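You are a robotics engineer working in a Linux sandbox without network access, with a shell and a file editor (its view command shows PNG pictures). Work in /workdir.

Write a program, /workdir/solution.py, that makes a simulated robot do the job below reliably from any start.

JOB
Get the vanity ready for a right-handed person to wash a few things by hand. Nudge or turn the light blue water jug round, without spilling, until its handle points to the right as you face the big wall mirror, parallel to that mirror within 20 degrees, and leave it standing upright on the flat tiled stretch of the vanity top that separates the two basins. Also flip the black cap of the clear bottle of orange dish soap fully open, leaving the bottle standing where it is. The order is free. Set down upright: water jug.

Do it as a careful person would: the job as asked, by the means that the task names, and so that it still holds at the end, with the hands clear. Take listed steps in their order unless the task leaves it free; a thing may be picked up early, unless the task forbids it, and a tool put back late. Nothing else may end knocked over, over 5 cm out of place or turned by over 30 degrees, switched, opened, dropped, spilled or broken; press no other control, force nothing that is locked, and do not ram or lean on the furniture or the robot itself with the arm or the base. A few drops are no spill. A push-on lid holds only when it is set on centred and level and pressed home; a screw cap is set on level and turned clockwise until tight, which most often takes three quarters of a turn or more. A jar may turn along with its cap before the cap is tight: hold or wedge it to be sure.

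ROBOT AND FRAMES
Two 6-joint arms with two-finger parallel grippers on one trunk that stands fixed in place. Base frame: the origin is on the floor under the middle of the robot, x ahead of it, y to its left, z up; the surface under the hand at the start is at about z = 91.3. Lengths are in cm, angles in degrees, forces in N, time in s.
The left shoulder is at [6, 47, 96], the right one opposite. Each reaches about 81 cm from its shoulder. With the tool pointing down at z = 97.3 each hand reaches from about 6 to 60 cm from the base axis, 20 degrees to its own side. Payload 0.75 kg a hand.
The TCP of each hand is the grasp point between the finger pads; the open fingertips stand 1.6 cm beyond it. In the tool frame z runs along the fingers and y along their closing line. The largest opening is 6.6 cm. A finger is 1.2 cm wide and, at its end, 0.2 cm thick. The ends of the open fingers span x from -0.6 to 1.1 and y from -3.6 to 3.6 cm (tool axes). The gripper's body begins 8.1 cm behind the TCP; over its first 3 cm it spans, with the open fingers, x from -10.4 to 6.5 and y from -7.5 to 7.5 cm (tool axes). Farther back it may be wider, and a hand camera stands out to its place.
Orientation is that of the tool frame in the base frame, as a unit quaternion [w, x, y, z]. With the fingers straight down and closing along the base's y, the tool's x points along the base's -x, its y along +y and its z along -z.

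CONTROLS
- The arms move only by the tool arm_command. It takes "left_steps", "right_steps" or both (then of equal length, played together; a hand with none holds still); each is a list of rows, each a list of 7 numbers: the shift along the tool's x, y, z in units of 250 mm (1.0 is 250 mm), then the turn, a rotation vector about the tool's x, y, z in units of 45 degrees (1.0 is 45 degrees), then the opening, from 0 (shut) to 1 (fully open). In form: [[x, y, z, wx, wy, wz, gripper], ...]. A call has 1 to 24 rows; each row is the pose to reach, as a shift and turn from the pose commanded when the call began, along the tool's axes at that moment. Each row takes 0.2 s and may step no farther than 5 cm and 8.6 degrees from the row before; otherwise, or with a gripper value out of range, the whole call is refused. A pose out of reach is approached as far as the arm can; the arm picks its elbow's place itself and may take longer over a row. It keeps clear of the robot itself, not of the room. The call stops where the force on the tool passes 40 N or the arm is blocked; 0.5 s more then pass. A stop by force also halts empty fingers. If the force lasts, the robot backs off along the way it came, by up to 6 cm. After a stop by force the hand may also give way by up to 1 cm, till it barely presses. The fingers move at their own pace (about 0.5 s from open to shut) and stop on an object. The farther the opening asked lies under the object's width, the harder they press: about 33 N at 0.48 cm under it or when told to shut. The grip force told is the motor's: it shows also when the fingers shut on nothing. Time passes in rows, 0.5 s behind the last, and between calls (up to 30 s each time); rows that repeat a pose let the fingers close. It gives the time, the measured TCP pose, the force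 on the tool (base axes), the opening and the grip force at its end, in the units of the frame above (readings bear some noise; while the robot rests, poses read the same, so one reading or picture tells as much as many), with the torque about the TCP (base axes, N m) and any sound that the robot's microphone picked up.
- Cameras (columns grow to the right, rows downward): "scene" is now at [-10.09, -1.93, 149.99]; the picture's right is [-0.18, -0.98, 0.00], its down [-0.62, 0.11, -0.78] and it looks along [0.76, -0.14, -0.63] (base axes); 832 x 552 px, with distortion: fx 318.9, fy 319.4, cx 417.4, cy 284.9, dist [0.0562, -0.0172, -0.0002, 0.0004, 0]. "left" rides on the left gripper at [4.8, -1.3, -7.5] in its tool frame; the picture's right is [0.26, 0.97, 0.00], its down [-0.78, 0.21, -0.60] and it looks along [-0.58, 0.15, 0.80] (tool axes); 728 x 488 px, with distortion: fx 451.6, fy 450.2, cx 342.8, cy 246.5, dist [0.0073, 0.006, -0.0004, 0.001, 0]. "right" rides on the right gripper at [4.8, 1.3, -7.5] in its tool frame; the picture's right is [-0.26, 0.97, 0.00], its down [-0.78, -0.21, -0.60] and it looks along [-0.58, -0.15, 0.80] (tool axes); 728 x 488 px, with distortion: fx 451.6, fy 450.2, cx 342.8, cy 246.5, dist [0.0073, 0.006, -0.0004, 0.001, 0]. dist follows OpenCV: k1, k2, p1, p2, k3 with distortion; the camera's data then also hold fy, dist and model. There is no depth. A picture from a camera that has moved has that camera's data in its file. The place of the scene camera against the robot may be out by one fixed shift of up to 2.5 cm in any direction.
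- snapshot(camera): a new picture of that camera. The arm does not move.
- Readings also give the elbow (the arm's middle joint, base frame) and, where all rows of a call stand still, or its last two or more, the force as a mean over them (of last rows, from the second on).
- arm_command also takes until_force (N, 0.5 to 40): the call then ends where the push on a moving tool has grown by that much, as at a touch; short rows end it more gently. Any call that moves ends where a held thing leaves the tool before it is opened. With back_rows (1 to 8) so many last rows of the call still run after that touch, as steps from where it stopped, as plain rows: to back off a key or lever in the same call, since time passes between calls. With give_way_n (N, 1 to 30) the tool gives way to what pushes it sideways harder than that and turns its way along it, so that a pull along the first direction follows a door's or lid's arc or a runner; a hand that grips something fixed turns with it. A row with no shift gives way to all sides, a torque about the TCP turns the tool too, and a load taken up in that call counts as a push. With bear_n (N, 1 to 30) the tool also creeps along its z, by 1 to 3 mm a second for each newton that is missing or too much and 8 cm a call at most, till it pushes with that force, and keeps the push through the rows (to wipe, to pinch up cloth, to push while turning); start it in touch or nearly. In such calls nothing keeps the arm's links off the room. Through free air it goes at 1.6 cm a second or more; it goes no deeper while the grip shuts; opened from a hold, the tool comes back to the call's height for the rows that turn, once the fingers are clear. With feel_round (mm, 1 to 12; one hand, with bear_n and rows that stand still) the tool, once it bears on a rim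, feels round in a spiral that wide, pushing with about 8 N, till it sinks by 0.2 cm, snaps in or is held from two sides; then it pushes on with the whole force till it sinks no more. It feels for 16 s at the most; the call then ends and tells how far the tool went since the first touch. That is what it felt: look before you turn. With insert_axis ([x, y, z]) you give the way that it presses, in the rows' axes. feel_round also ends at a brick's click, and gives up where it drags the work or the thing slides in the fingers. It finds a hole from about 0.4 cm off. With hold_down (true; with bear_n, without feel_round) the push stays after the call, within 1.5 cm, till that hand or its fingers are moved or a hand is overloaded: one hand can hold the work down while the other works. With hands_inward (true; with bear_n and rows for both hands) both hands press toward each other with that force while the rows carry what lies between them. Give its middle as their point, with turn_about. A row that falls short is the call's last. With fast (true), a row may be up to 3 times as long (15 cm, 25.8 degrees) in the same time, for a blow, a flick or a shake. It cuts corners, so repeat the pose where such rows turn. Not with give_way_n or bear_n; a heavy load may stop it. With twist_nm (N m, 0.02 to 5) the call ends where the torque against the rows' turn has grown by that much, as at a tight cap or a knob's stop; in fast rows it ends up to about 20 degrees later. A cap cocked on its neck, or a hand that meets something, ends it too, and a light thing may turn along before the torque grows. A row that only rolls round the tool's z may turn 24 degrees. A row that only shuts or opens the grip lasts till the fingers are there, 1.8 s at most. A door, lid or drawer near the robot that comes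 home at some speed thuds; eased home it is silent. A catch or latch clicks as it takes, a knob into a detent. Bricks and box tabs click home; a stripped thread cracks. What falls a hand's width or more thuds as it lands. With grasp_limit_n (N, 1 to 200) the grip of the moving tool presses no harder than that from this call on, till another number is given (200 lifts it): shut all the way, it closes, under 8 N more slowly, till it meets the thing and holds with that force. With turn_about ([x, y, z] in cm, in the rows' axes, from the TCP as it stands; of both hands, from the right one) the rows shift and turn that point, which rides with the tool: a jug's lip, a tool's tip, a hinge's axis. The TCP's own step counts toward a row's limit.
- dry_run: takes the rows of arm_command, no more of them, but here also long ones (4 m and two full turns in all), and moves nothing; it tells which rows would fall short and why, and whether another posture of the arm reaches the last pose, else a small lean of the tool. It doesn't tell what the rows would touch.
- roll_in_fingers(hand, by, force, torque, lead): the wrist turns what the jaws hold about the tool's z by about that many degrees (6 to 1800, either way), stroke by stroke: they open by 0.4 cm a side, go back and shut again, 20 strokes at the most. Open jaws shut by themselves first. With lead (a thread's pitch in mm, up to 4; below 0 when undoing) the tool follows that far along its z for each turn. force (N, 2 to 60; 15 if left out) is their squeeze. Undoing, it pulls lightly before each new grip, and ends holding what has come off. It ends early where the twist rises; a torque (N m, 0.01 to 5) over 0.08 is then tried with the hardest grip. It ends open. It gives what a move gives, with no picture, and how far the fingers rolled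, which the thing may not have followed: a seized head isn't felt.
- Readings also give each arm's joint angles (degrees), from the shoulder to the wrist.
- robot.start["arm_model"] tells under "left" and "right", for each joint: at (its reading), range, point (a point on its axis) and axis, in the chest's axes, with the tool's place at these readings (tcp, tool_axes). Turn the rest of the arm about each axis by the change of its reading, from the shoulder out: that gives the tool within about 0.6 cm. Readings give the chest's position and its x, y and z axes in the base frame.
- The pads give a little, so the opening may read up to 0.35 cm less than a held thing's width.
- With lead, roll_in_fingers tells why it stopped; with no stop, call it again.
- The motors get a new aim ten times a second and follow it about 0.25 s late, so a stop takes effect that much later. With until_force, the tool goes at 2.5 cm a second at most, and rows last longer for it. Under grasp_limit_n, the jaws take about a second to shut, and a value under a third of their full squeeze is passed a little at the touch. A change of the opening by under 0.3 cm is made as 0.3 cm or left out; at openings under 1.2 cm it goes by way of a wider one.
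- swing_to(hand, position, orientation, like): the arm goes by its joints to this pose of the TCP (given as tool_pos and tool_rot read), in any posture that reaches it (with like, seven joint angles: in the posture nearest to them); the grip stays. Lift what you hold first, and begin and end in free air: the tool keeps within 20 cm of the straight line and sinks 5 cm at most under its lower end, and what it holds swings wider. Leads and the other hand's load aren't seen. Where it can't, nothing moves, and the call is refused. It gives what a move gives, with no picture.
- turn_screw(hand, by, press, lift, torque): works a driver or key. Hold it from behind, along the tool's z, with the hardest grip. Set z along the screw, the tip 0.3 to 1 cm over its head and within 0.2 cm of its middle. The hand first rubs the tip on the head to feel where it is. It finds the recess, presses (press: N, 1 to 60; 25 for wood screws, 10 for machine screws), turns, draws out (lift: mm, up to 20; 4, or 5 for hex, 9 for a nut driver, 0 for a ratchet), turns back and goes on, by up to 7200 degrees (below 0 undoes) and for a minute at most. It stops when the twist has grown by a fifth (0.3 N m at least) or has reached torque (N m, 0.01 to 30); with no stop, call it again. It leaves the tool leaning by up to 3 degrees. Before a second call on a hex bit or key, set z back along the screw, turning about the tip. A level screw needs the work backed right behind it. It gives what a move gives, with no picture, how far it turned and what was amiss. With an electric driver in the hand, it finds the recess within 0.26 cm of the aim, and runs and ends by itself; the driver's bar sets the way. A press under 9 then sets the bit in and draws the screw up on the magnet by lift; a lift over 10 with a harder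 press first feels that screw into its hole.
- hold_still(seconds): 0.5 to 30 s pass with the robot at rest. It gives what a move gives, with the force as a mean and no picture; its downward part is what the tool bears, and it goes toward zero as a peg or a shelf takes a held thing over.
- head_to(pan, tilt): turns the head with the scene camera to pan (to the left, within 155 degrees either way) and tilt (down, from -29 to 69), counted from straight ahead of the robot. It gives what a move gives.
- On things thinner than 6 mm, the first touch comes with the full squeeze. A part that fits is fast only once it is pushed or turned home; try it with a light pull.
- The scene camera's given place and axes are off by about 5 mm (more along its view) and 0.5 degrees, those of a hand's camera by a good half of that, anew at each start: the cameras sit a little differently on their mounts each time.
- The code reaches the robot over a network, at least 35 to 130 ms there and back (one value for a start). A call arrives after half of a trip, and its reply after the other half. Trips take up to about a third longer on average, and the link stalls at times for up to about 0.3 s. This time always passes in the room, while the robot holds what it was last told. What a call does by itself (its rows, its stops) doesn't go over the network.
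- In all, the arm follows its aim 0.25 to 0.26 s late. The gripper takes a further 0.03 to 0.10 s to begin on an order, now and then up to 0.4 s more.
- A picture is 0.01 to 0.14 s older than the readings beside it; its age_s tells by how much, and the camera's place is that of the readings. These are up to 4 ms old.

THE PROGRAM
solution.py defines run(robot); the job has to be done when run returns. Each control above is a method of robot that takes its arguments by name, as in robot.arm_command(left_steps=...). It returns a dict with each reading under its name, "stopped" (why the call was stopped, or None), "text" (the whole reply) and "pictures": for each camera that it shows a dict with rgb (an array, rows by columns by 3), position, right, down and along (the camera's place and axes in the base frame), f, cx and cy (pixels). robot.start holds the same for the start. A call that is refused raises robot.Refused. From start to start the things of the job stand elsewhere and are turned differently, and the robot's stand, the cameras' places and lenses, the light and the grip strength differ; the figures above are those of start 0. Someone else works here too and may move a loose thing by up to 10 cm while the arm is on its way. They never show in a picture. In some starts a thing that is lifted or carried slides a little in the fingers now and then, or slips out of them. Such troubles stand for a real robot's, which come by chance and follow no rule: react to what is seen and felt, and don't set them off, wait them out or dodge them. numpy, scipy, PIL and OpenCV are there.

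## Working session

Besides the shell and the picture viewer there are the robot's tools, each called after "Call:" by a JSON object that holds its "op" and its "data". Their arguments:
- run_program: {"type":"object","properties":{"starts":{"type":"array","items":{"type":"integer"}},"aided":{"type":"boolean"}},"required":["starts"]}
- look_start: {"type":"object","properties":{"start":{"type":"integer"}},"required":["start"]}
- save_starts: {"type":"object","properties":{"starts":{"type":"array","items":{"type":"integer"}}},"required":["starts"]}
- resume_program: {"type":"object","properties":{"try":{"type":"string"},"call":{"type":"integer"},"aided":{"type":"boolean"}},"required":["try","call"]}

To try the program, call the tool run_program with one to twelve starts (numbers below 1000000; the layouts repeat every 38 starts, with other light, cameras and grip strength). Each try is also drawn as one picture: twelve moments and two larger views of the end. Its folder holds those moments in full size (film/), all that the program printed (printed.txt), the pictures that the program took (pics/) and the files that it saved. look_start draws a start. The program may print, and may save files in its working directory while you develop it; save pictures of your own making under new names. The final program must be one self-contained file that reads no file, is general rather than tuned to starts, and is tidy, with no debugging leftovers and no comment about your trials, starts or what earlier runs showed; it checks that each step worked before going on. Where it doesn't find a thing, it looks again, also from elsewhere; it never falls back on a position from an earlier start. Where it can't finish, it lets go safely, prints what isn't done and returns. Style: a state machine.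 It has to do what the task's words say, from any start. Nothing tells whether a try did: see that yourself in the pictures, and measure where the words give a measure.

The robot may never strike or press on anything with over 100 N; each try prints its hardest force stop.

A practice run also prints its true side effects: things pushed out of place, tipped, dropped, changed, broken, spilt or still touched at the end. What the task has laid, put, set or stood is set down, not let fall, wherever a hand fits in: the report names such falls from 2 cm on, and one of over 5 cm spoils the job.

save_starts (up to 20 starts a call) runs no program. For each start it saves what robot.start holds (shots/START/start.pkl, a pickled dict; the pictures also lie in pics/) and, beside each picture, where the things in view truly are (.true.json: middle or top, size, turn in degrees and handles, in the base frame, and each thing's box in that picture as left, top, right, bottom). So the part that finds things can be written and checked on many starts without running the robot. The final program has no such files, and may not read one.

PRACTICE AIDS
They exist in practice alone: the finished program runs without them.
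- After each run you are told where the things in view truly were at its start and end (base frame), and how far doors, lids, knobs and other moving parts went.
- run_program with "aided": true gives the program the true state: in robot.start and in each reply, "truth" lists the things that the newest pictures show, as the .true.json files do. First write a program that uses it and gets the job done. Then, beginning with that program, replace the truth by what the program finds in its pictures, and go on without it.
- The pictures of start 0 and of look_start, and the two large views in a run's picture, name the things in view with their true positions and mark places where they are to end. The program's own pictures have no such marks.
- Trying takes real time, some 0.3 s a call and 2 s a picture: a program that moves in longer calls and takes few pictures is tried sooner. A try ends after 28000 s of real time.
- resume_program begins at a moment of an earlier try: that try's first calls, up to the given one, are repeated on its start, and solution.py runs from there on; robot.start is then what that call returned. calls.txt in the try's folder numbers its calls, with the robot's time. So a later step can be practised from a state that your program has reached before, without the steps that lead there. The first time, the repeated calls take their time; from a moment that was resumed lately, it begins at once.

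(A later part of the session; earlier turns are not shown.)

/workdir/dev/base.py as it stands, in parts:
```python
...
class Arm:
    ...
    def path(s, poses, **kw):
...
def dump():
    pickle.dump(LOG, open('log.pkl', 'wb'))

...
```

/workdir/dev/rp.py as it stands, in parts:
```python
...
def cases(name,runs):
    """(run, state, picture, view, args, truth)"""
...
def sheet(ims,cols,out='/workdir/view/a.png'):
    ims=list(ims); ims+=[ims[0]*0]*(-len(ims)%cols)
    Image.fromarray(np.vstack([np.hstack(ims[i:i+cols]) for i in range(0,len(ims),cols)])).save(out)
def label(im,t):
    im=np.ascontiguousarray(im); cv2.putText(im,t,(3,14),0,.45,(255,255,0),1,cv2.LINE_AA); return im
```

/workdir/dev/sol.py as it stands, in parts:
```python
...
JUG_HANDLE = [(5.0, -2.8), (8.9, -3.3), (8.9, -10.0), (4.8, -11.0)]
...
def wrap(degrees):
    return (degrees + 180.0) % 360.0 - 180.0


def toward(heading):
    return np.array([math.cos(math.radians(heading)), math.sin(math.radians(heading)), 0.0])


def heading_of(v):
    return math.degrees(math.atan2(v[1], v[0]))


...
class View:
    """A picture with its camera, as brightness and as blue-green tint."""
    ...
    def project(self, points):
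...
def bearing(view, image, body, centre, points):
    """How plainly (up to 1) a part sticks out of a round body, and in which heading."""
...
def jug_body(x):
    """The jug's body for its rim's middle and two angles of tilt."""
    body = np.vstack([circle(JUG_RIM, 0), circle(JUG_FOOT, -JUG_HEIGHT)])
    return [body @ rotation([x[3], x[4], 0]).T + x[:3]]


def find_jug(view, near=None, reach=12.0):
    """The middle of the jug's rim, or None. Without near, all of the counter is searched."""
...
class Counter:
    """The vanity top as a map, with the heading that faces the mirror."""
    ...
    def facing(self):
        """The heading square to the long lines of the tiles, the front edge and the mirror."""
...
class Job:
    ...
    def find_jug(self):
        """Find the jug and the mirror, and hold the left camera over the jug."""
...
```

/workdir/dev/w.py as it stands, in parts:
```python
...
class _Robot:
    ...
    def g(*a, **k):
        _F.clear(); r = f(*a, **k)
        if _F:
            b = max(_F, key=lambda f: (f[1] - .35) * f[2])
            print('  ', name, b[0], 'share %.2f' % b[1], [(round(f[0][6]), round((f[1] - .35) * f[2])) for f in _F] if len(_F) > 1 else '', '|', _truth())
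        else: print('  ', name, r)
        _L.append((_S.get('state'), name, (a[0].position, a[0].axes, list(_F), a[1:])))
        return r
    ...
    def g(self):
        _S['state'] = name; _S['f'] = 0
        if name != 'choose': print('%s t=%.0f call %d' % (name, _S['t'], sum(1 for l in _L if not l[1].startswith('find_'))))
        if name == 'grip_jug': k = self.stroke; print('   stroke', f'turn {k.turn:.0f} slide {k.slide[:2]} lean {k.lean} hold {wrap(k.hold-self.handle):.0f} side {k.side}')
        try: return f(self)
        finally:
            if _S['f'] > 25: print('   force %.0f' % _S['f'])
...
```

Call:
{"op": "run_program", "data": {"starts": [6,27,75,108,145,183], "aided": true}}

```text
start 6: the program ran to its end; ended at 159 s after 61 calls; force stops 0; side effects: none; picture: runs/023_start6/film.png
truly, at the start (base frame, cm): water jug middle [46.6, 17.8, 98.3], turned 116.0 degrees; dish soap bottle lid middle [57.7, -31.2, 110.7], turned to -0.0 degrees (shut 0.0, open 150.0); grey cleaning cloth middle [32.9, 33.7, 92.6], its own corners [[22.5, 25.3, 86.7], [47.0, 28.9, 93.3], [46.7, 36.8, 89.5], [21.3, 41.4, 87.4]], 36% lying open; dish soap bottle middle [57.8, -31.2, 100.8], turned -62.0 degrees; window side drain stopper middle [48.5, 51.5, 80.1], slid to 0.0 (shut 0.0, open 0.8); doorway side drain stopper middle [48.5, -63.0, 80.1], slid to 0.0 (shut 0.0, open 0.8); window side cold tap middle [68.8, 42.4, 95.9], turned to 0.0 degrees (shut 0.0, open 80.0); doorway side hot tap middle [68.8, -52.1, 95.9], turned to 0.0 degrees (shut 0.0, open 80.0); orange cleaning cloth middle [42.7, -10.1, 94.5], its own corners [[39.4, -23.4, 91.6], [54.2, -11.1, 91.6], [48.4, -1.1, 91.6], [29.4, -5.0, 91.6]], 57% lying open
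truly, at the end (base frame, cm): water jug middle [42.0, 11.1, 98.3], turned -91.0 degrees; vanity top top [52.0, -6.0, 91.3], turned 0.0 degrees; dish soap bottle lid middle [60.0, -30.0, 110.8], turned to 150.0 degrees (shut 0.0, open 150.0); grey cleaning cloth middle [32.9, 33.7, 92.6], its own corners [[22.5, 25.3, 86.7], [47.0, 28.9, 93.3], [46.7, 36.8, 89.5], [21.3, 41.4, 87.4]], 36% lying open; dish soap bottle middle [57.8, -31.2, 100.8], turned -62.0 degrees; window side drain stopper middle [48.5, 51.5, 80.1], slid to 0.0 (shut 0.0, open 0.8); window side cold tap middle [68.8, 42.4, 95.9], turned to 0.0 degrees (shut 0.0, open 80.0); doorway side drain stopper middle [48.5, -63.0, 80.1], slid to 0.0 (shut 0.0, open 0.8); doorway side hot tap middle [68.8, -52.1, 95.9], turned to 0.0 degrees (shut 0.0, open 80.0); orange cleaning cloth middle [42.7, -10.1, 94.5], its own corners [[39.4, -23.4, 91.6], [54.2, -11.1, 91.6], [48.4, -1.1, 91.6], [29.4, -5.0, 91.6]], 57% lying open
truly, parts that move: dish soap bottle lid turns from 0 (shut) to 150 (open) degrees: -0 at the start, -0 to 150 on the way, 150 at the end; window side drain stopper slides from 0 (shut) to 8 (open) mm: 0 at the start, 0 to 0 on the way, 0 at the end; doorway side drain stopper slides from 0 (shut) to 8 (open) mm: 0 at the start, 0 to 0 on the way, 0 at the end; window side cold tap turns from 0 (shut) to 80 (open) degrees: 0 at the start, 0 to 0 on the way, 0 at the end; doorway side hot tap turns from 0 (shut) to 80 (open) degrees: 0 at the start, 0 to 0 on the way, 0 at the end; doorway side drain lift rod slides from 0 (shut) to 24 (open) mm: -0 at the start, -0 to -0 on the way, -0 at the end; doorway side cold tap turns from 0 (shut) to 80 (open) degrees: 0 at the start, 0 to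 0 on the way, 0 at the end; window side drain lift rod slides from 0 (shut) to 24 (open) mm: -0 at the start, -0 to -0 on the way, -0 at the end
The handle is 155 degrees off, with 11 cm of room round the jug
The handle is 15 degrees off, with 11 cm of room round the jug
The handle is -3 degrees off, with 10 cm of room round the jug
The lid stands at 72 degrees
The lid stands at 157 degrees
Done: turning the jug
Done: opening the cap
end t=159

start 27: the program ran to its end; ended at 178 s after 67 calls; force stops 0; side effects: none; picture: runs/023_start27/film.png
truly, at the start (base frame, cm): water jug middle [51.9, 14.9, 98.3], turned 57.0 degrees; dish soap bottle lid middle [57.7, -31.2, 110.7], turned to -0.0 degrees (shut 0.0, open 150.0); grey cleaning cloth middle [32.9, 33.7, 92.6], its own corners [[22.5, 25.3, 86.7], [47.0, 28.9, 93.3], [46.7, 36.8, 89.5], [21.3, 41.4, 87.4]], 36% lying open; dish soap bottle middle [57.8, -31.2, 100.8], turned -62.0 degrees; window side drain stopper middle [48.5, 51.5, 80.1], slid to 0.0 (shut 0.0, open 0.8); doorway side drain stopper middle [48.5, -63.0, 80.1], slid to 0.0 (shut 0.0, open 0.8); window side cold tap middle [68.8, 42.4, 95.9], turned to 0.0 degrees (shut 0.0, open 80.0); doorway side hot tap middle [68.8, -52.1, 95.9], turned to 0.0 degrees (shut 0.0, open 80.0); orange cleaning cloth middle [42.7, -10.1, 94.5], its own corners [[39.4, -23.4, 91.6], [54.2, -11.1, 91.6], [48.4, -1.1, 91.6], [29.4, -5.0, 91.6]], 57% lying open
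truly, at the end (base frame, cm): water jug middle [41.5, 11.4, 98.3], turned -91.0 degrees; vanity top top [52.0, -6.0, 91.3], turned 0.0 degrees; dish soap bottle lid middle [60.0, -30.0, 110.8], turned to 150.0 degrees (shut 0.0, open 150.0); grey cleaning cloth middle [32.9, 33.7, 92.6], its own corners [[22.5, 25.3, 86.7], [47.0, 28.9, 93.3], [46.7, 36.8, 89.5], [21.3, 41.4, 87.4]], 36% lying open; dish soap bottle middle [57.8, -31.2, 100.8], turned -62.0 degrees; window side drain stopper middle [48.5, 51.5, 80.1], slid to 0.0 (shut 0.0, open 0.8); window side cold tap middle [68.8, 42.4, 95.9], turned to 0.0 degrees (shut 0.0, open 80.0); doorway side drain stopper middle [48.5, -63.0, 80.1], slid to 0.0 (shut 0.0, open 0.8); doorway side hot tap middle [68.8, -52.1, 95.9], turned to 0.0 degrees (shut 0.0, open 80.0); orange cleaning cloth middle [42.7, -10.1, 94.5], its own corners [[39.4, -23.4, 91.6], [54.2, -11.1, 91.6], [48.4, -1.1, 91.6], [29.4, -5.0, 91.6]], 57% lying open
truly, parts that move: dish soap bottle lid turns from 0 (shut) to 150 (open) degrees: -0 at the start, -0 to 150 on the way, 150 at the end; window side drain stopper slides from 0 (shut) to 8 (open) mm: 0 at the start, 0 to 0 on the way, 0 at the end; doorway side drain stopper slides from 0 (shut) to 8 (open) mm: 0 at the start, 0 to 0 on the way, 0 at the end; window side cold tap turns from 0 (shut) to 80 (open) degrees: 0 at the start, 0 to 0 on the way, 0 at the end; doorway side hot tap turns from 0 (shut) to 80 (open) degrees: 0 at the start, 0 to 0 on the way, 0 at the end; window side drain lift rod slides from 0 (shut) to 24 (open) mm: -0 at the start, -0 to -0 on the way, -0 at the end; doorway side drain lift rod slides from 0 (shut) to 24 (open) mm: -0 at the start, -0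 to -0 on the way, -0 at the end; doorway side cold tap turns from 0 (shut) to 80 (open) degrees: 0 at the start, 0 to 0 on the way, 0 at the end
The handle is -148 degrees off, with 11 cm of room round the jug
The handle is -12 degrees off, with 10 cm of room round the jug
The handle is -4 degrees off, with 10 cm of room round the jug
The lid stands at 109 degrees
The lid stands at 155 degrees
Done: turning the jug
Done: opening the cap
end t=177

start 75: the program ran to its end; ended at 368 s after 142 calls; force stops 0; side effects: none; picture: runs/023_start75/film.png
truly, at the start (base frame, cm): water jug middle [57.8, 24.0, 98.3], turned 76.0 degrees; dish soap bottle lid middle [62.7, -26.2, 110.7], turned to -0.0 degrees (shut 0.0, open 150.0); grey cleaning cloth middle [37.9, 38.7, 92.6], its own corners [[27.5, 30.3, 86.7], [52.0, 33.9, 93.3], [51.7, 41.8, 89.5], [26.3, 46.4, 87.4]], 36% lying open; dish soap bottle middle [62.8, -26.2, 100.8], turned -62.0 degrees; window side drain stopper middle [53.5, 56.5, 80.1], slid to 0.0 (shut 0.0, open 0.8); doorway side drain stopper middle [53.5, -58.0, 80.1], slid to 0.0 (shut 0.0, open 0.8)
truly, at the end (base frame, cm): water jug middle [46.9, 17.2, 98.3], turned -66.0 degrees; dish soap bottle lid middle [65.0, -25.0, 110.8], turned to 150.0 degrees (shut 0.0, open 150.0); grey cleaning cloth middle [37.9, 38.7, 92.6], its own corners [[27.5, 30.3, 86.7], [52.0, 33.9, 93.3], [51.7, 41.8, 89.5], [26.3, 46.4, 87.4]], 36% lying open; dish soap bottle middle [62.8, -26.2, 100.8], turned -62.0 degrees; window side drain stopper middle [53.5, 56.5, 80.1], slid to 0.0 (shut 0.0, open 0.8)
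truly, parts that move: dish soap bottle lid turns from 0 (shut) to 150 (open) degrees: -0 at the start, -0 to 150 on the way, 150 at the end; window side drain stopper slides from 0 (shut) to 8 (open) mm: 0 at the start, 0 to 0 on the way, 0 at the end; doorway side drain stopper slides from 0 (shut) to 8 (open) mm: 0 at the start, 0 to 0 on the way, 0 at the end; window side cold tap turns from 0 (shut) to 80 (open) degrees: 0 at the start, 0 to 0 on the way, 0 at the end; window side top vanity drawer slides from 0 (shut) to 350 (open) mm: 0 at the start, 0 to 0 on the way, 0 at the end; doorway side hot tap turns from 0 (shut) to 80 (open) degrees: 0 at the start, 0 to 0 on the way, 0 at the end; doorway side drain lift rod slides from 0 (shut) to 24 (open) mm: -0 at the start, -0 to -0 on the way, -0 at the end; doorway side cold tap turns from 0 (shut) to 80 (open) degrees: 0 at the start, 0 to 0 on the way, 0 at the end
The handle is -168 degrees off, with 10 cm of room round the jug
The handle is -94 degrees off, with 10 cm of room round the jug
The handle is -20 degrees off, with 10 cm of room round the jug
The handle is -14 degrees off, with 10 cm of room round the jug
The handle is -14 degrees off, with 10 cm of room round the jug
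The handle is -16 degrees off, with 10 cm of room round the jug
The handle is -16 degrees off, with 10 cm of room round the jug
GRIP_JUG: the jug is not where it was
The handle is -16 degrees off, with 10 cm of room round the jug
TURN_JUG: too many tries
The lid stands at 86 degrees
The lid stands at 99 degrees
The lid stands at 155 degrees
NOT done: turning the jug
Done: opening the cap
end t=368

start 108: the program ran to its end; ended at 163 s after 62 calls; force stops 0; side effects: none; picture: runs/023_start108/film.png
truly, at the start (base frame, cm): water jug middle [51.2, 11.0, 98.3], turned 126.0 degrees; dish soap bottle lid middle [57.7, -31.2, 110.7], turned to -0.0 degrees (shut 0.0, open 150.0); grey cleaning cloth middle [32.9, 33.7, 92.6], its own corners [[22.5, 25.3, 86.7], [47.0, 28.9, 93.3], [46.7, 36.8, 89.5], [21.3, 41.4, 87.4]], 36% lying open; dish soap bottle middle [57.8, -31.2, 100.8], turned -62.0 degrees; window side drain stopper middle [48.5, 51.5, 80.1], slid to 0.0 (shut 0.0, open 0.8); doorway side drain stopper middle [48.5, -63.0, 80.1], slid to 0.0 (shut 0.0, open 0.8); window side cold tap middle [68.8, 42.4, 95.9], turned to 0.0 degrees (shut 0.0, open 80.0); doorway side hot tap middle [68.8, -52.1, 95.9], turned to 0.0 degrees (shut 0.0, open 80.0); orange cleaning cloth middle [42.7, -10.1, 94.5], its own corners [[39.4, -23.4, 91.6], [54.2, -11.1, 91.6], [48.4, -1.1, 91.6], [29.4, -5.0, 91.6]], 57% lying open
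truly, at the end (base frame, cm): water jug middle [41.3, 11.3, 98.3], turned -94.0 degrees; vanity top top [52.0, -6.0, 91.3], turned 0.0 degrees; dish soap bottle lid middle [60.0, -30.1, 110.8], turned to 150.0 degrees (shut 0.0, open 150.0); grey cleaning cloth middle [32.9, 33.7, 92.6], its own corners [[22.5, 25.3, 86.7], [47.0, 28.9, 93.3], [46.7, 36.8, 89.5], [21.3, 41.4, 87.4]], 36% lying open; dish soap bottle middle [57.8, -31.2, 100.8], turned -63.0 degrees; window side drain stopper middle [48.5, 51.5, 80.1], slid to 0.0 (shut 0.0, open 0.8); window side cold tap middle [68.8, 42.4, 95.9], turned to 0.0 degrees (shut 0.0, open 80.0); doorway side drain stopper middle [48.5, -63.0, 80.1], slid to 0.0 (shut 0.0, open 0.8); doorway side hot tap middle [68.8, -52.1, 95.9], turned to 0.0 degrees (shut 0.0, open 80.0); orange cleaning cloth middle [42.7, -10.1, 94.5], its own corners [[39.4, -23.4, 91.6], [54.2, -11.1, 91.6], [48.4, -1.1, 91.6], [29.4, -5.0, 91.6]], 57% lying open
truly, parts that move: dish soap bottle lid turns from 0 (shut) to 150 (open) degrees: -0 at the start, -0 to 150 on the way, 150 at the end; window side drain stopper slides from 0 (shut) to 8 (open) mm: 0 at the start, 0 to 0 on the way, 0 at the end; doorway side drain stopper slides from 0 (shut) to 8 (open) mm: 0 at the start, 0 to 0 on the way, 0 at the end; window side cold tap turns from 0 (shut) to 80 (open) degrees: 0 at the start, 0 to 0 on the way, 0 at the end; doorway side hot tap turns from 0 (shut) to 80 (open) degrees: 0 at the start, 0 to 0 on the way, 0 at the end; window side drain lift rod slides from 0 (shut) to 24 (open) mm: -0 at the start, -0 to -0 on the way, -0 at the end; doorway side drain lift rod slides from 0 (shut) to 24 (open) mm: -0 at the start, -0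 to -0 on the way, -0 at the end; doorway side cold tap turns from 0 (shut) to 80 (open) degrees: 0 at the start, 0 to 0 on the way, 0 at the end
The handle is 141 degrees off, with 11 cm of room round the jug
The handle is 71 degrees off, with 11 cm of room round the jug
The handle is 1 degrees off, with 10 cm of room round the jug
The lid stands at 81 degrees
The lid stands at 158 degrees
Done: turning the jug
Done: opening the cap
end t=163

start 145: the program ran to its end; ended at 132 s after 49 calls; force stops 0; side effects: none; picture: runs/023_start145/film.png
truly, at the start (base frame, cm): water jug middle [49.3, 12.4, 98.3], turned 170.0 degrees; dish soap bottle lid middle [57.7, -31.2, 110.7], turned to -0.0 degrees (shut 0.0, open 150.0); grey cleaning cloth middle [32.9, 33.7, 92.6], its own corners [[22.5, 25.3, 86.7], [47.0, 28.9, 93.3], [46.7, 36.8, 89.5], [21.3, 41.4, 87.4]], 36% lying open; dish soap bottle middle [57.8, -31.2, 100.8], turned -62.0 degrees; window side drain stopper middle [48.5, 51.5, 80.1], slid to 0.0 (shut 0.0, open 0.8); doorway side drain stopper middle [48.5, -63.0, 80.1], slid to 0.0 (shut 0.0, open 0.8); doorway side hot tap middle [68.8, -52.1, 95.9], turned to 0.0 degrees (shut 0.0, open 80.0); window side cold tap middle [68.8, 42.4, 95.9], turned to 0.0 degrees (shut 0.0, open 80.0); orange cleaning cloth middle [42.7, -10.1, 94.5], its own corners [[39.4, -23.4, 91.6], [54.2, -11.1, 91.6], [48.4, -1.1, 91.6], [29.4, -5.0, 91.6]], 57% lying open
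truly, at the end (base frame, cm): water jug middle [48.4, 11.8, 98.3], turned -94.0 degrees; dish soap bottle lid middle [60.0, -30.0, 110.8], turned to 150.0 degrees (shut 0.0, open 150.0); grey cleaning cloth middle [32.9, 33.7, 92.6], its own corners [[22.5, 25.3, 86.7], [47.0, 28.9, 93.3], [46.7, 36.8, 89.5], [21.3, 41.4, 87.4]], 36% lying open; dish soap bottle middle [57.8, -31.2, 100.8], turned -62.0 degrees; window side drain stopper middle [48.5, 51.5, 80.1], slid to 0.0 (shut 0.0, open 0.8); doorway side drain stopper middle [48.5, -63.0, 80.1], slid to 0.0 (shut 0.0, open 0.8); window side cold tap middle [68.8, 42.4, 95.9], turned to 0.0 degrees (shut 0.0, open 80.0); doorway side hot tap middle [68.8, -52.1, 95.9], turned to 0.0 degrees (shut 0.0, open 80.0); orange cleaning cloth middle [42.7, -10.1, 94.5], its own corners [[39.4, -23.4, 91.6], [54.2, -11.1, 91.6], [48.4, -1.1, 91.6], [29.4, -5.0, 91.6]], 57% lying open
truly, parts that move: dish soap bottle lid turns from 0 (shut) to 150 (open) degrees: -0 at the start, -0 to 150 on the way, 150 at the end; window side drain stopper slides from 0 (shut) to 8 (open) mm: 0 at the start, 0 to 0 on the way, 0 at the end; doorway side drain stopper slides from 0 (shut) to 8 (open) mm: 0 at the start, 0 to 0 on the way, 0 at the end; doorway side hot tap turns from 0 (shut) to 80 (open) degrees: 0 at the start, 0 to 0 on the way, 0 at the end; window side cold tap turns from 0 (shut) to 80 (open) degrees: 0 at the start, 0 to 0 on the way, 0 at the end; doorway side drain lift rod slides from 0 (shut) to 24 (open) mm: -0 at the start, -0 to -0 on the way, -0 at the end; doorway side cold tap turns from 0 (shut) to 80 (open) degrees: 0 at the start, 0 to 0 on the way, 0 at the end
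The handle is 100 degrees off, with 13 cm of room round the jug
The handle is 0 degrees off, with 10 cm of room round the jug
The lid stands at 86 degrees
The lid stands at 152 degrees
Done: turning the jug
Done: opening the cap
end t=131

start 183: the program ran to its end; ended at 147 s after 58 calls; force stops 0; side effects: none; picture: runs/023_start183/film.png
truly, at the start (base frame, cm): water jug middle [49.3, 12.4, 98.3], turned 170.0 degrees; dish soap bottle lid middle [57.7, -31.2, 110.7], turned to -0.0 degrees (shut 0.0, open 150.0); grey cleaning cloth middle [32.9, 33.7, 92.6], its own corners [[22.5, 25.3, 86.7], [47.0, 28.9, 93.3], [46.7, 36.8, 89.5], [21.3, 41.4, 87.4]], 36% lying open; dish soap bottle middle [57.8, -31.2, 100.8], turned -62.0 degrees; window side drain stopper middle [48.5, 51.5, 80.1], slid to 0.0 (shut 0.0, open 0.8); doorway side drain stopper middle [48.5, -63.0, 80.1], slid to 0.0 (shut 0.0, open 0.8); doorway side hot tap middle [68.8, -52.1, 95.9], turned to 0.0 degrees (shut 0.0, open 80.0); window side cold tap middle [68.8, 42.4, 95.9], turned to 0.0 degrees (shut 0.0, open 80.0); orange cleaning cloth middle [42.7, -10.1, 94.5], its own corners [[39.4, -23.4, 91.6], [54.2, -11.1, 91.6], [48.4, -1.1, 91.6], [29.4, -5.0, 91.6]], 57% lying open
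truly, at the end (base frame, cm): water jug middle [48.9, 12.6, 98.3], turned -86.0 degrees; dish soap bottle lid middle [60.0, -30.0, 110.8], turned to 150.0 degrees (shut 0.0, open 150.0); grey cleaning cloth middle [32.9, 33.7, 92.6], its own corners [[22.5, 25.3, 86.7], [47.0, 28.9, 93.3], [46.7, 36.8, 89.5], [21.3, 41.4, 87.4]], 36% lying open; dish soap bottle middle [57.8, -31.2, 100.8], turned -62.0 degrees; window side drain stopper middle [48.5, 51.5, 80.1], slid to 0.0 (shut 0.0, open 0.8); doorway side drain stopper middle [48.5, -63.0, 80.1], slid to 0.0 (shut 0.0, open 0.8); window side cold tap middle [68.8, 42.4, 95.9], turned to 0.0 degrees (shut 0.0, open 80.0); doorway side hot tap middle [68.8, -52.1, 95.9], turned to 0.0 degrees (shut 0.0, open 80.0); orange cleaning cloth middle [42.7, -10.1, 94.5], its own corners [[39.4, -23.4, 91.6], [54.2, -11.1, 91.6], [48.4, -1.1, 91.6], [29.4, -5.0, 91.6]], 57% lying open
truly, parts that move: dish soap bottle lid turns from 0 (shut) to 150 (open) degrees: -0 at the start, -0 to 150 on the way, 150 at the end; window side drain stopper slides from 0 (shut) to 8 (open) mm: 0 at the start, 0 to 0 on the way, 0 at the end; doorway side drain stopper slides from 0 (shut) to 8 (open) mm: 0 at the start, 0 to 0 on the way, 0 at the end; doorway side hot tap turns from 0 (shut) to 80 (open) degrees: 0 at the start, 0 to 0 on the way, 0 at the end; window side cold tap turns from 0 (shut) to 80 (open) degrees: 0 at the start, 0 to 0 on the way, 0 at the end; window side drain lift rod slides from 0 (shut) to 24 (open) mm: -0 at the start, -0 to -0 on the way, -0 at the end; doorway side drain lift rod slides from 0 (shut) to 24 (open) mm: -0 at the start, -0 to -0 on the way, -0 at the end
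The handle is 100 degrees off, with 12 cm of room round the jug
The handle is -8 degrees off, with 10 cm of room round the jug
The lid stands at 108 degrees
The lid stands at 153 degrees
Done: turning the jug
Done: opening the cap
end t=146
```

```bash
cd /workdir/dev; python3 sm.py 023
```

```text
023_start108 iJ0.67 H141 [turn 70 slide [-10.25 4.51] lean -24 hold -50 side 90] gJ0.98 w0.47 F31 H71 [turn 71 slide [0.01 0.01] lean 0 hold -90 side 90] gJ0.98 w0.27 F30 H1 (40: 0.231 at 28, others 0.051) L81 L158
023_start145 H100 [turn 100 slide [-2.72 0.85] lean 24 hold -130 side -90] gJ0.85 w0.27 H0 (41: 0.248 at 27, others 0.044) L86 L152
023_start183 H100 [turn 100 slide [-2.75 1.03] lean 24 hold -110 side -90] gJ0.88 w0.56 H-8 (41: 0.155 at 28, others 0.036) L108 L153
023_start27 H-148 [turn -148 slide [-8.2 0.58] lean 36 hold 70 side -90] gJ0.88 w0.73 F31 H-12 [turn -12 slide [0.23 1.2 ] lean 0 hold -90 side 90] gJ0.90 w0.27 F33 H-4 (45: 0.113 at 28, others 0.068) (35: 0.115 at 27, others 0.055) L109 L155
023_start6 H155 [turn 155 slide [-5.28 -2.1 ] lean 12 hold -70 side -90] gJ0.84 w0.49 iJ0.68 H15 [turn 15 slide [0.19 0.67] lean 0 hold -90 side 90] gJ0.90 w0.28 H-3 (41: 0.151 at 27, others 0.029) L72 L157 rJ0.62
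023_start75 iJ0.59 H-168 [turn -84 slide [-8.57 -3.28] lean 0 hold 90 side 90] gJ0.64 w0.26 H-94 [turn -94 slide [0.13 0.04] lean 0 hold -130 side 90] gJ0.84 w0.73 H-20 [turn -20 slide [-0.2 -0.38] lean 0 hold -90 side 90] gJ0.65 w0.26 iJ0.66 H-14 [turn -14 slide [ 0.21 -0.16] lean 0 hold -90 side 90] gJ0.64 w0.26 iJ0.67 H-14 [turn -14 slide [-0.12 -0.09] lean 0 hold 90 side 90] gJ0.91 w0.27 iJ0.67 H-16 [turn -16 slide [ 0.21 -0.13] lean 0 hold 90 side 90] gJ0.93 w0.29 H-16 [turn -16 slide [0.1 0.39] lean 0 hold -90 side 90] gJ0.57 !!GRIP_JUG: the jug is not where it was H-16 [turn -16 slide [0.12 0.38] lean 0 hold -90 side -90] gJ0.97 w0.26 !!TURN_JUG: too many tries (51: 0.080 at 24, others 0.043) (36: 0.288 at 27, others 0.030) P6[-0.01  0.03 -0.07] L86 L99 L155 !!NOT done: turning the jug
```

```bash
cd /workdir; grep -v "force" runs/023_start75/full.txt | sed 's/ B\[.*//' | cut -c1-150 | sed -n 1,100p
```

```text
find_jug t=0 call 0
   find_jug [ 57.31  23.35 106.46   0.35   0.23] share 0.87  | J[57.8, 24.0, 98.3] y76.0 t0
inspect_jug t=10 call 3
   find_jug [ 56.86  25.68 105.74   3.87  -1.  ] share 0.59  | J[57.8, 24.0, 98.3] y76.0 t0
   find_jug [ 57.07  23.3  106.66   0.27   0.28] share 0.86  | J[57.8, 24.0, 98.3] y76.0 t0
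   bearing plain 0.18 at 72
   bearing plain 0.31 at 78
The handle is -168 degrees off, with 10 cm of room round the jug
grip_jug t=10 call 5
   stroke turn -84 slide [-8.57 -3.28] lean 0 hold 90 side 90
   find_jug [ 56.14  22.74 104.93   4.68   0.69] share 0.64  | J[57.8, 24.0, 98.3] y76.0 t0
   grip 0 -> 0.26 at [ 51.16  23.54 103.94]
turn_jug t=23 call 9
inspect_jug t=47 call 15
   find_jug [ 49.5   21.72 104.94   2.71  -2.58] share 0.94  | J[50.0, 19.2, 98.3] y4.0 t0
   find_jug [ 47.85  20.63 106.39  -0.22   0.21] share 0.71  | J[50.0, 19.2, 98.3] y4.0 t0
   bearing plain 0.42 at 4
   bearing plain 0.00 at -166
The handle is -94 degrees off, with 10 cm of room round the jug
grip_jug t=47 call 17
   stroke turn -94 slide [0.13 0.04] lean 0 hold -130 side 90
   find_jug [ 46.99  19.94 105.63   2.15  -0.1 ] share 0.84  | J[50.0, 19.2, 98.3] y4.0 t0
   grip 0 -> 0.73 at [ 44.22  15.79 104.3 ]
turn_jug t=61 call 22
inspect_jug t=80 call 28
   find_jug [ 48.46  22.33 104.93   3.54  -2.79] share 0.94  | J[47.4, 17.4, 98.3] y-73.0 t0
   find_jug [ 46.66  21.02 106.44   0.02   0.52] share 0.70  | J[47.4, 17.4, 98.3] y-73.0 t0
   bearing plain 0.28 at -78
   bearing plain 0.50 at -70
The handle is -20 degrees off, with 10 cm of room round the jug
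grip_jug t=80 call 30
   stroke turn -20 slide [-0.2  -0.38] lean 0 hold -90 side 90
   find_jug [ 45.93  20.68 105.58  -4.74   3.21] share 0.65  | J[47.4, 17.4, 98.3] y-73.0 t0
   grip 0 -> 0.26 at [ 41.25  18.73 103.78]
turn_jug t=95 call 35
inspect_jug t=109 call 40
   find_jug [ 47.07  22.99 105.04   2.45  -2.46] share 0.94  | J[45.7, 18.1, 98.3] y-79.0 t0
   find_jug [ 45.18  21.75 106.53  -0.08   0.53] share 0.66  | J[45.7, 18.1, 98.3] y-79.0 t0
   bearing plain 0.23 at -84
   bearing plain 0.55 at -76
The handle is -14 degrees off, with 10 cm of room round the jug
grip_jug t=109 call 42
   stroke turn -14 slide [ 0.21 -0.16] lean 0 hold -90 side 90
   find_jug [ 44.55  21.5  105.57  -3.95   3.26] share 0.64  | J[45.7, 18.1, 98.3] y-79.0 t0
   grip 0 -> 0.26 at [ 39.63  20.13 104.14]
turn_jug t=124 call 47
inspect_jug t=135 call 51
   find_jug [ 44.5   24.97 105.74   1.02   0.06] share 0.94  | J[44.6, 19.0, 98.3] y-78.0 t0
   find_jug [ 44.14  22.71 106.42   0.35   0.44] share 0.67  | J[44.6, 19.0, 98.3] y-78.0 t0
   bearing plain 0.22 at -84
   bearing plain 0.59 at -76
The handle is -14 degrees off, with 10 cm of room round the jug
grip_jug t=135 call 53
   stroke turn -14 slide [-0.12 -0.09] lean 0 hold 90 side 90
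   find_jug [ 44.27  22.17 105.96   1.44  -4.39] share 0.91  | J[44.6, 19.0, 98.3] y-78.0 t0
   grip 0 -> 0.27 at [ 49.15  23.32 104.57]
turn_jug t=152 call 58
inspect_jug t=169 call 63
   find_jug [ 45.32  23.89 105.52   2.87   0.36] share 0.94  | J[45.8, 18.0, 98.3] y-78.0 t0
   find_jug [ 45.38  21.8  106.32   0.32   0.5 ] share 0.67  | J[45.8, 18.0, 98.3] y-78.0 t0
   bearing plain 0.17 at -84
   bearing plain 0.50 at -74
The handle is -16 degrees off, with 10 cm of room round the jug
grip_jug t=169 call 65
   stroke turn -16 slide [ 0.21 -0.13] lean 0 hold 90 side 90
   find_jug [ 45.28  21.13 105.94   0.78  -3.73] share 0.93  | J[45.8, 18.0, 98.3] y-78.0 t0
   grip 0 -> 0.29 at [ 50.14  22.42 104.53]
turn_jug t=187 call 70
inspect_jug t=203 call 75
   find_jug [ 46.46  22.85 105.6    1.38  -0.64] share 0.75  | J[46.8, 16.7, 98.3] y-78.0 t0
   find_jug [ 46.44  20.29 106.36   0.33   0.43] share 0.71  | J[46.8, 16.7, 98.3] y-78.0 t0
   bearing plain 0.10 at -80
   bearing plain 0.64 at -74
The handle is -16 degrees off, with 10 cm of room round the jug
grip_jug t=203 call 77
   stroke turn -16 slide [0.1  0.39] lean 0 hold -90 side 90
   find_jug [ 46.24  19.02 104.34  -2.61   6.45] share 0.57  | J[46.8, 16.7, 98.3] y-78.0 t0
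GRIP_JUG: the jug is not where it was
find_jug t=215 call 81
   find_jug [ 46.35  20.25 106.4    0.74   0.62] share 0.81  | J[46.8, 16.7, 98.3] y-78.0 t0
inspect_jug t=221 call 83
   find_jug [ 48.14  21.79 104.79   2.15  -2.61] share 0.91  | J[46.8, 16.7, 98.3] y-78.0 t0
   find_jug [ 46.29  20.26 106.49   0.51   0.45] share 0.78  | J[46.8, 16.7, 98.3] y-78.0 t0
   bearing plain 0.16 at -82
   bearing plain 0.65 at -74
The handle is -16 degrees off, with 10 cm of room round the jug
grip_jug t=221 call 85
   stroke turn -16 slide [0.12 0.38] lean 0 hold -90 side -90
   find_jug [ 46.57  19.91 105.75   1.99  -3.06] share 0.97  | J[46.8, 16.7, 98.3] y-78.0 t0
   grip 0 -> 0.26 at [ 41.61  18.8  104.27]
turn_jug t=230 call 89
TURN_JUG: too many tries
find_bottle t=240 call 92
   find_bottle [ 63.5 -24.5 110.3]
   find_cap [ 63.12 -26.32 109.77  -0.21  -0.17  21.33   0.  ] share 0.97  | J[46.9, 17.2, 98.3] y-66.0 t0
find_tab t=246 call 95
   find_cap [ 62.55 -25.68 110.02  -1.31  -0.66  22.04   0.05] share 0.83  | J[46.9, 17.2, 98.3] y-66.0 t0
   gloss from 51: 0.080 at 24, others 0.043
   find_cap [ 62.47 -25.41 110.41  -1.63  -0.27  21.84  -0.13] share 0.88  | J[46.9, 17.2, 98.3] y-66.0 t0
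   gloss from 36: 0.288 at 27, others 0.030
```

```bash
cd /workdir/dev; cat rd.py; python3 rd.py 023_start75 26 48 left
```

```text
from rp import *
d,a,b=sys.argv[1],int(sys.argv[2]),int(sys.argv[3]); side=sys.argv[4] if len(sys.argv)>4 else 'right'
L=[l for l in pickle.load(open(glob.glob(f'/workdir/runs/{d}*/log.pkl')[0],'rb')) if isinstance(l[2],dict)]
from scipy.spatial.transform import Rotation as Ro
for i,(st,n,r) in enumerate(L,1):
    if a<=i<=b and n!='snapshot':
        q=r[side+'_tool_rot']; F=Ro.from_quat([*q[1:],q[0]]).as_matrix(); P=np.array(r[side+'_tool_pos'])
        T={t['name']:t for t in r.get('truth') or []}; B=T.get('dish soap bottle' if side=='right' else 'water jug',{})
        print(i,st,P,'low',P+F@TIP_LOW,'lean %.1f'%np.degrees(np.arccos(-F[2,2])),'w',r[side+'_grip_width'],r[side+'_grasp_force'],'F',r[side+'_wrist_force'],r[side+'_torque'],B.get('centre'),B.get('yaw'),B.get('tilt'),T.get('dish soap bottle lid',{}).get('now'))
26 turn_jug [ 42.77  23.14 112.44] low [ 42.64  22.93 110.84] lean 1.5 w 6.6 0.1 F [-16.3, 10.5, -12.9] [-0.22, -0.23, 0.01] [47.4, 17.4, 98.3] -73.0 0 -0.0
27 turn_jug [ 44.35  24.25 123.54] low [ 45.05  23.6  122.23] lean 35.0 w 6.6 0.0 F [0.6, -1.4, -4.4] [0.15, 0.03, -0.01] [47.4, 17.4, 98.3] -73.0 0 -0.0
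28 turn_jug [ 48.16  24.85 125.43] low [ 48.69  23.98 124.17] lean 47.8 w 6.6 0.0 F [1.5, -1.5, 6.6] [0.25, 0.19, -0.14] [47.4, 17.4, 98.3] -73.0 0 -0.0
31 grip_jug [ 46.59  25.4  117.18] low [ 47.07  24.97 115.7 ] lean 15.0 w 6.6 0.1 F [-8.8, 5.6, -4.9] [-0.21, -0.22, 0.02] [47.4, 17.4, 98.3] -73.0 0 -0.0
32 grip_jug [ 47.07  25.28 112.5 ] low [ 47.24  25.01 110.91] lean 3.3 w 6.6 0.0 F [-18.9, 10.6, -12.4] [-0.23, -0.29, 0.02] [47.4, 17.4, 98.3] -73.0 0 -0.0
34 grip_jug [ 41.21  18.61 103.6 ] low [ 41.3   18.38 102.  ] lean 0.0 w 6.6 0.0 F [17.5, -14.0, 6.1] [0.13, 0.28, -0.02] [47.4, 17.4, 98.3] -73.0 0 -0.0
35 grip_jug [ 41.28  18.75 103.79] low [ 41.37  18.52 102.19] lean 0.4 w 0.26 32.9 F [11.3, -8.9, 1.8] [0.46, -0.07, -0.1] [46.7, 18.1, 98.6] -61.0 2 -0.0
36 turn_jug [ 40.59  20.32 103.55] low [ 40.61  20.07 101.95] lean 0.6 w 0.27 32.8 F [13.1, -9.8, 8.2] [0.21, -0.11, 0.22] [45.7, 18.1, 98.4] -79.0 0 -0.0
37 turn_jug [ 40.49  20.19 103.55] low [ 40.5   19.94 101.95] lean 0.3 w 6.59 0.1 F [8.3, -6.3, 1.6] [0.07, -0.02, 0.06] [45.7, 18.1, 98.3] -79.0 0 -0.0
38 turn_jug [ 40.51  20.18 112.02] low [ 40.52  19.93 110.42] lean 0.3 w 6.59 0.1 F [-15.6, 11.1, -12.9] [-0.23, -0.22, -0.01] [45.7, 18.1, 98.3] -79.0 0 -0.0
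39 turn_jug [ 44.08  24.16 124.88] low [ 44.69  23.46 123.55] lean 41.1 w 6.59 0.1 F [16.0, -6.5, 14.8] [0.24, 0.21, -0.05] [45.7, 18.1, 98.3] -79.0 0 -0.0
40 turn_jug [ 46.56  25.21 125.54] low [ 47.08  24.34 124.28] lean 47.6 w 6.59 0.0 F [-3.8, 0.1, 1.2] [0.3, 0.22, -0.15] [45.7, 18.1, 98.3] -79.0 0 -0.0
43 grip_jug [ 45.4   26.01 117.06] low [ 45.85  25.56 115.57] lean 14.3 w 6.59 0.2 F [-15.5, 8.3, -13.3] [-0.21, -0.27, 0.03] [45.7, 18.1, 98.3] -79.0 0 -0.0
44 grip_jug [ 45.96  25.89 112.59] low [ 46.11  25.62 111.  ] lean 3.2 w 6.59 0.0 F [-17.1, 9.7, -12.6] [-0.26, -0.23, 0.01] [45.7, 18.1, 98.3] -79.0 0 -0.0
46 grip_jug [ 39.56  19.99 103.99] low [ 39.62  19.75 102.39] lean 0.2 w 6.59 0.0 F [15.6, -11.9, 5.8] [0.15, 0.29, -0.05] [45.7, 18.1, 98.3] -79.0 0 -0.0
47 grip_jug [ 39.61  20.13 104.18] low [ 39.69  19.89 102.58] lean 0.7 w 0.26 33.0 F [8.2, -4.8, -0.3] [0.2, -0.24, -0.11] [45.0, 19.0, 98.4] -67.0 1 -0.0
48 turn_jug [ 39.47  21.26 103.98] low [ 39.5   21.   102.38] lean 1.1 w 0.27 33.1 F [10.1, -8.3, 8.6] [0.58, -0.14, 0.3] [44.6, 19.0, 98.4] -78.0 0 -0.0
```

```bash
cd /workdir/dev; cat > tw.py <<'E'
from rp import *
from scipy.spatial.transform import Rotation as Ro
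for f in sorted(glob.glob('/workdir/runs/02[23]*/log.pkl')):
    L=[l for l in pickle.load(open(f,'rb')) if isinstance(l[2],dict)]
    T=lambda r:{t['name']:t for t in r.get('truth') or []}.get('water jug')
    for (s0,n0,a),(s1,n1,b) in zip(L,L[1:]):
        if n1=='arm_command' and s1=='grip_jug' and b['left_grip_width']<2 and T(a) and T(b):
            q=b['left_tool_rot']; F=Ro.from_quat([*q[1:],q[0]]).as_matrix(); j=T(a); k=T(b)
            ax=np.array(j['centre'])-1.7*toward(j['yaw']); y=F[:,1]*np.sign(F[:,1]@(np.array(b['left_tool_pos'])-ax))
            print(f.split('/')[3],'twist %4.0f'%wrap(k['yaw']-j['yaw']),'hold before %5.0f after %5.0f'%(wrap(heading_of(y)-j['yaw']),wrap(heading_of(y)-k['yaw'])),'lean %.0f'%np.degrees(np.arccos(-F[2,2])),'tilt',k['tilt'],'w',b['left_grip_width'],list(b.get('pictures') or []))
E
python3 tw.py
```

```text
022_start16 twist   -2 hold before    73 after    75 lean 11 tilt 1 w 0.59 []
022_start16 twist    1 hold before   -85 after   -86 lean 1 tilt 1 w 0.29 []
022_start21 twist    1 hold before   -93 after   -94 lean 24 tilt 0 w 0.34 []
022_start26 twist    1 hold before    67 after    66 lean 1 tilt 0 w 0.57 []
022_start26 twist    1 hold before   127 after   126 lean 0 tilt 2 w 0.27 []
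022_start26 twist    3 hold before   -87 after   -90 lean 0 tilt 1 w 0.26 []
022_start27 twist   -4 hold before    72 after    76 lean 24 tilt 2 w 0.57 []
022_start35 twist   -3 hold before  -132 after  -129 lean 12 tilt 0 w 0.25 []
023_start108 twist    1 hold before   -48 after   -49 lean 24 tilt 0 w 0.47 []
023_start108 twist   -1 hold before   -88 after   -87 lean 1 tilt 2 w 0.27 []
023_start145 twist   -2 hold before  -129 after  -127 lean 24 tilt 0 w 0.27 []
023_start183 twist    4 hold before  -110 after  -114 lean 24 tilt 0 w 0.56 []
023_start27 twist    2 hold before    71 after    69 lean 36 tilt 0 w 0.73 []
023_start27 twist    3 hold before   -86 after   -89 lean 0 tilt 0 w 0.27 []
023_start6 twist   -3 hold before   -72 after   -69 lean 12 tilt 0 w 0.49 []
023_start6 twist    2 hold before   -89 after   -91 lean 1 tilt 2 w 0.28 []
023_start75 twist   11 hold before    92 after    81 lean 1 tilt 0 w 0.26 []
023_start75 twist    6 hold before  -130 after  -136 lean 1 tilt 1 w 0.73 []
023_start75 twist   12 hold before   -87 after   -99 lean 0 tilt 2 w 0.26 []
023_start75 twist   12 hold before   -87 after   -99 lean 1 tilt 1 w 0.26 []
023_start75 twist   11 hold before    91 after    80 lean 0 tilt 2 w 0.27 []
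023_start75 twist   12 hold before    93 after    81 lean 1 tilt 1 w 0.29 []
023_start75 twist   13 hold before   -86 after   -99 lean 1 tilt 4 w 0.26 []
```

```bash
cd /workdir/dev; cat > hb.py <<'E'
from rp import *
import json
D=[]
runs=sorted(os.path.basename(p) for p in glob.glob('/workdir/runs/0[12][0-9]*') if os.path.exists(p+'/log.pkl'))
seen=set()
for r,st,cam,pic,v,args,T in cases('find_jug',[r for r in runs if r[:3] in('022','023')]):
    if cam=='scene' and 'water jug' in T:
        j=T['water jug']; key=(r,j['yaw'])
        if key in seen: continue
        seen.add(key); D.append((r,pic,j))
for n in sorted(os.listdir('/workdir/shots'),key=int):
    s=pickle.load(open(f'/workdir/shots/{n}/start.pkl','rb'))
    j={t['name']:t for t in json.load(open(f'/workdir/shots/{n}/pics/000_scene.true.json'))['things']}['water jug']
    D.append(('shot'+n,s['pictures']['scene'],j))
out=[]
for r,pic,j in D:
    v=View(pic); rim=find_jug(v); out.append((r,pic,j,rim,Counter(v).facing()))
pickle.dump(out,open('/tmp/hb.pkl','wb')); print(len(out))
E
python3 hb.py; cat > hb2.py <<'E'
from rp import *
D=pickle.load(open('/tmp/hb.pkl','rb')); V=[(r,View(p),j,rim,f) for r,p,j,rim,f in D]
print('facing',sorted(set(d[4] for d in D)), 'none',[d[0] for d in D if d[3] is None])
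def ev(H,show=False):
    bar = np.vstack([np.linspace(a, b, 8) for a, b in zip(H, H[1:])])
    points = np.array([[r, side, z] for r, z in bar for side in (-0.4, 0, 0.4)])
    o=[]
    for r,v,j,rim,f in V:
        p,h=bearing(v,v.tint,jug_body([*rim,0,0]),rim,points); o.append((j['yaw'],wrap(h-j['yaw']),p))
    o=np.array(sorted(o)); g=np.abs(o[:,0]+90)<25; k=o[:,2]>.25
    print(H,'goal: n %d mean %.1f sd %.1f plain %.2f | all: mean %.1f rms %.1f'%(g.sum(),o[g,1].mean(),o[g,1].std(),o[g,2].mean(),o[k,1].mean(),np.sqrt((o[k,1]**2).mean())))
    if show: print([tuple(x) for x in o.round(1).tolist()])
ev(JUG_HANDLE,True)
for dz in(-.4,.4,.8):
    ev([(r,z+dz) for r,z in JUG_HANDLE])
for dr in(-.4,.4):
    ev([(r+dr*(r>6),z) for r,z in JUG_HANDLE])
E
python3 hb2.py
```

```text
70
facing [np.float64(-1.0), np.float64(0.0)] none []
[(5.0, -2.8), (8.9, -3.3), (8.9, -10.0), (4.8, -11.0)] goal: n 16 mean 3.3 sd 1.0 plain 0.60 | all: mean 0.4 rms 3.4
[(-176.0, -2.0, 0.0), (-163.0, -1.0, 0.0), (-160.0, -6.0, 0.0), (-145.0, 1.0, 0.0), (-138.0, 2.0, 0.1), (-138.0, 2.0, 0.1), (-130.0, 0.0, 0.4), (-107.0, 1.0, 0.5), (-96.0, 4.0, 0.6), (-94.0, 2.0, 0.5), (-94.0, 4.0, 0.6), (-92.0, 4.0, 0.6), (-92.0, 4.0, 0.6), (-91.0, 3.0, 0.7), (-91.0, 5.0, 0.7), (-89.0, 3.0, 0.7), (-88.0, 4.0, 0.6), (-86.0, 4.0, 0.5), (-83.0, 3.0, 0.6), (-82.0, 4.0, 0.6), (-79.0, 3.0, 0.6), (-78.0, 2.0, 0.6), (-73.0, 3.0, 0.5), (-49.0, -1.0, 0.2), (-36.0, 0.0, 0.1), (-34.0, 0.0, 0.2), (-25.0, -1.0, 0.1), (-22.0, -2.0, 0.1), (-22.0, -2.0, 0.3), (-13.0, -1.0, 0.1), (-5.0, -9.0, 0.0), (-4.0, -160.0, 0.0), (2.0, -172.0, 0.0), (2.0, -172.0, 0.0), (4.0, -170.0, 0.0), (7.0, 37.0, 0.0), (11.0, -15.0, 0.0), (19.0, -31.0, 0.0), (19.0, -27.0, 0.0), (25.0, -31.0, 0.0), (29.0, -29.0, 0.0), (57.0, 3.0, 0.2), (57.0, 3.0, 0.2), (57.0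, 3.0, 0.2), (62.0, 2.0, 0.1), (76.0, 4.0, 0.3), (76.0, 4.0, 0.3), (85.0, 1.0, 0.3), (87.0, -1.0, 0.4), (87.0, -1.0, 0.4), (89.0, 1.0, 0.4), (89.0, 1.0, 0.4), (92.0, 0.0, 0.5), (104.0, 0.0, 0.3), (116.0, -4.0, 0.5), (116.0, -4.0, 0.5), (116.0, -4.0, 0.5), (126.0, -6.0, 0.6), (126.0, -4.0, 0.5), (129.0, -7.0, 0.5), (129.0, -5.0, 0.5), (135.0, -5.0, 0.5), (135.0, -3.0, 0.5), (145.0, -3.0, 0.5), (163.0, -1.0, 0.3), (170.0, -2.0, 0.0), (170.0, -2.0, 0.0), (170.0, -2.0, 0.1), (171.0, -3.0, 0.1), (176.0, -2.0, 0.1)]
[(5.0, -3.1999999999999997), (8.9, -3.6999999999999997), (8.9, -10.4), (4.8, -11.4)] goal: n 16 mean 6.3 sd 1.0 plain 0.58 | all: mean 0.5 rms 6.4
[(5.0, -2.4), (8.9, -2.9), (8.9, -9.6), (4.8, -10.6)] goal: n 16 mean -0.1 sd 0.7 plain 0.60 | all: mean 0.1 rms 2.1
[(5.0, -1.9999999999999998), (8.9, -2.5), (8.9, -9.2), (4.8, -10.2)] goal: n 16 mean -3.1 sd 1.0 plain 0.57 | all: mean 0.1 rms 3.7
[(5.0, -2.8), (8.5, -3.3), (8.5, -10.0), (4.8, -11.0)] goal: n 16 mean 3.7 sd 0.6 plain 0.40 | all: mean 0.4 rms 4.0
[(5.0, -2.8), (9.3, -3.3), (9.3, -10.0), (4.8, -11.0)] goal: n 16 mean 3.1 sd 0.9 plain 0.65 | all: mean 0.2 rms 2.9
```

```bash
cd /workdir/dev; cat > jp2.py <<'E'
from rp import *
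F=[]; fo=sol.fit_outline
def rec(*a): r=fo(*a); F.append(r); return r
sol.fit_outline=rec
ims=[]
for run in sys.argv[1:]:
  for r,st,cam,pic,v,args,T in cases('find_jug',[run]):
    if cam!='left': continue
    F.clear(); sol.find_jug(v,*args); x,share,n=F[0]
    if share>.8: continue
    im=np.ascontiguousarray(pic['rgb'])
    cv2.polylines(im,[cv2.convexHull((v.project(jug_body(x)[0])*16).astype('int32'))],True,(255,0,0),1,cv2.LINE_AA,4)
    cv2.polylines(im,[(v.project(jug_body(x)[0][:40])*16).astype('int32')],True,(255,255,0),1,cv2.LINE_AA,4)
    ims.append(label(im,f'{r} {st} {share:.2f} {x}'))
sheet(ims[:6],2)
E
python3 jp2.py 023_start75
```

```text
(no output)
```

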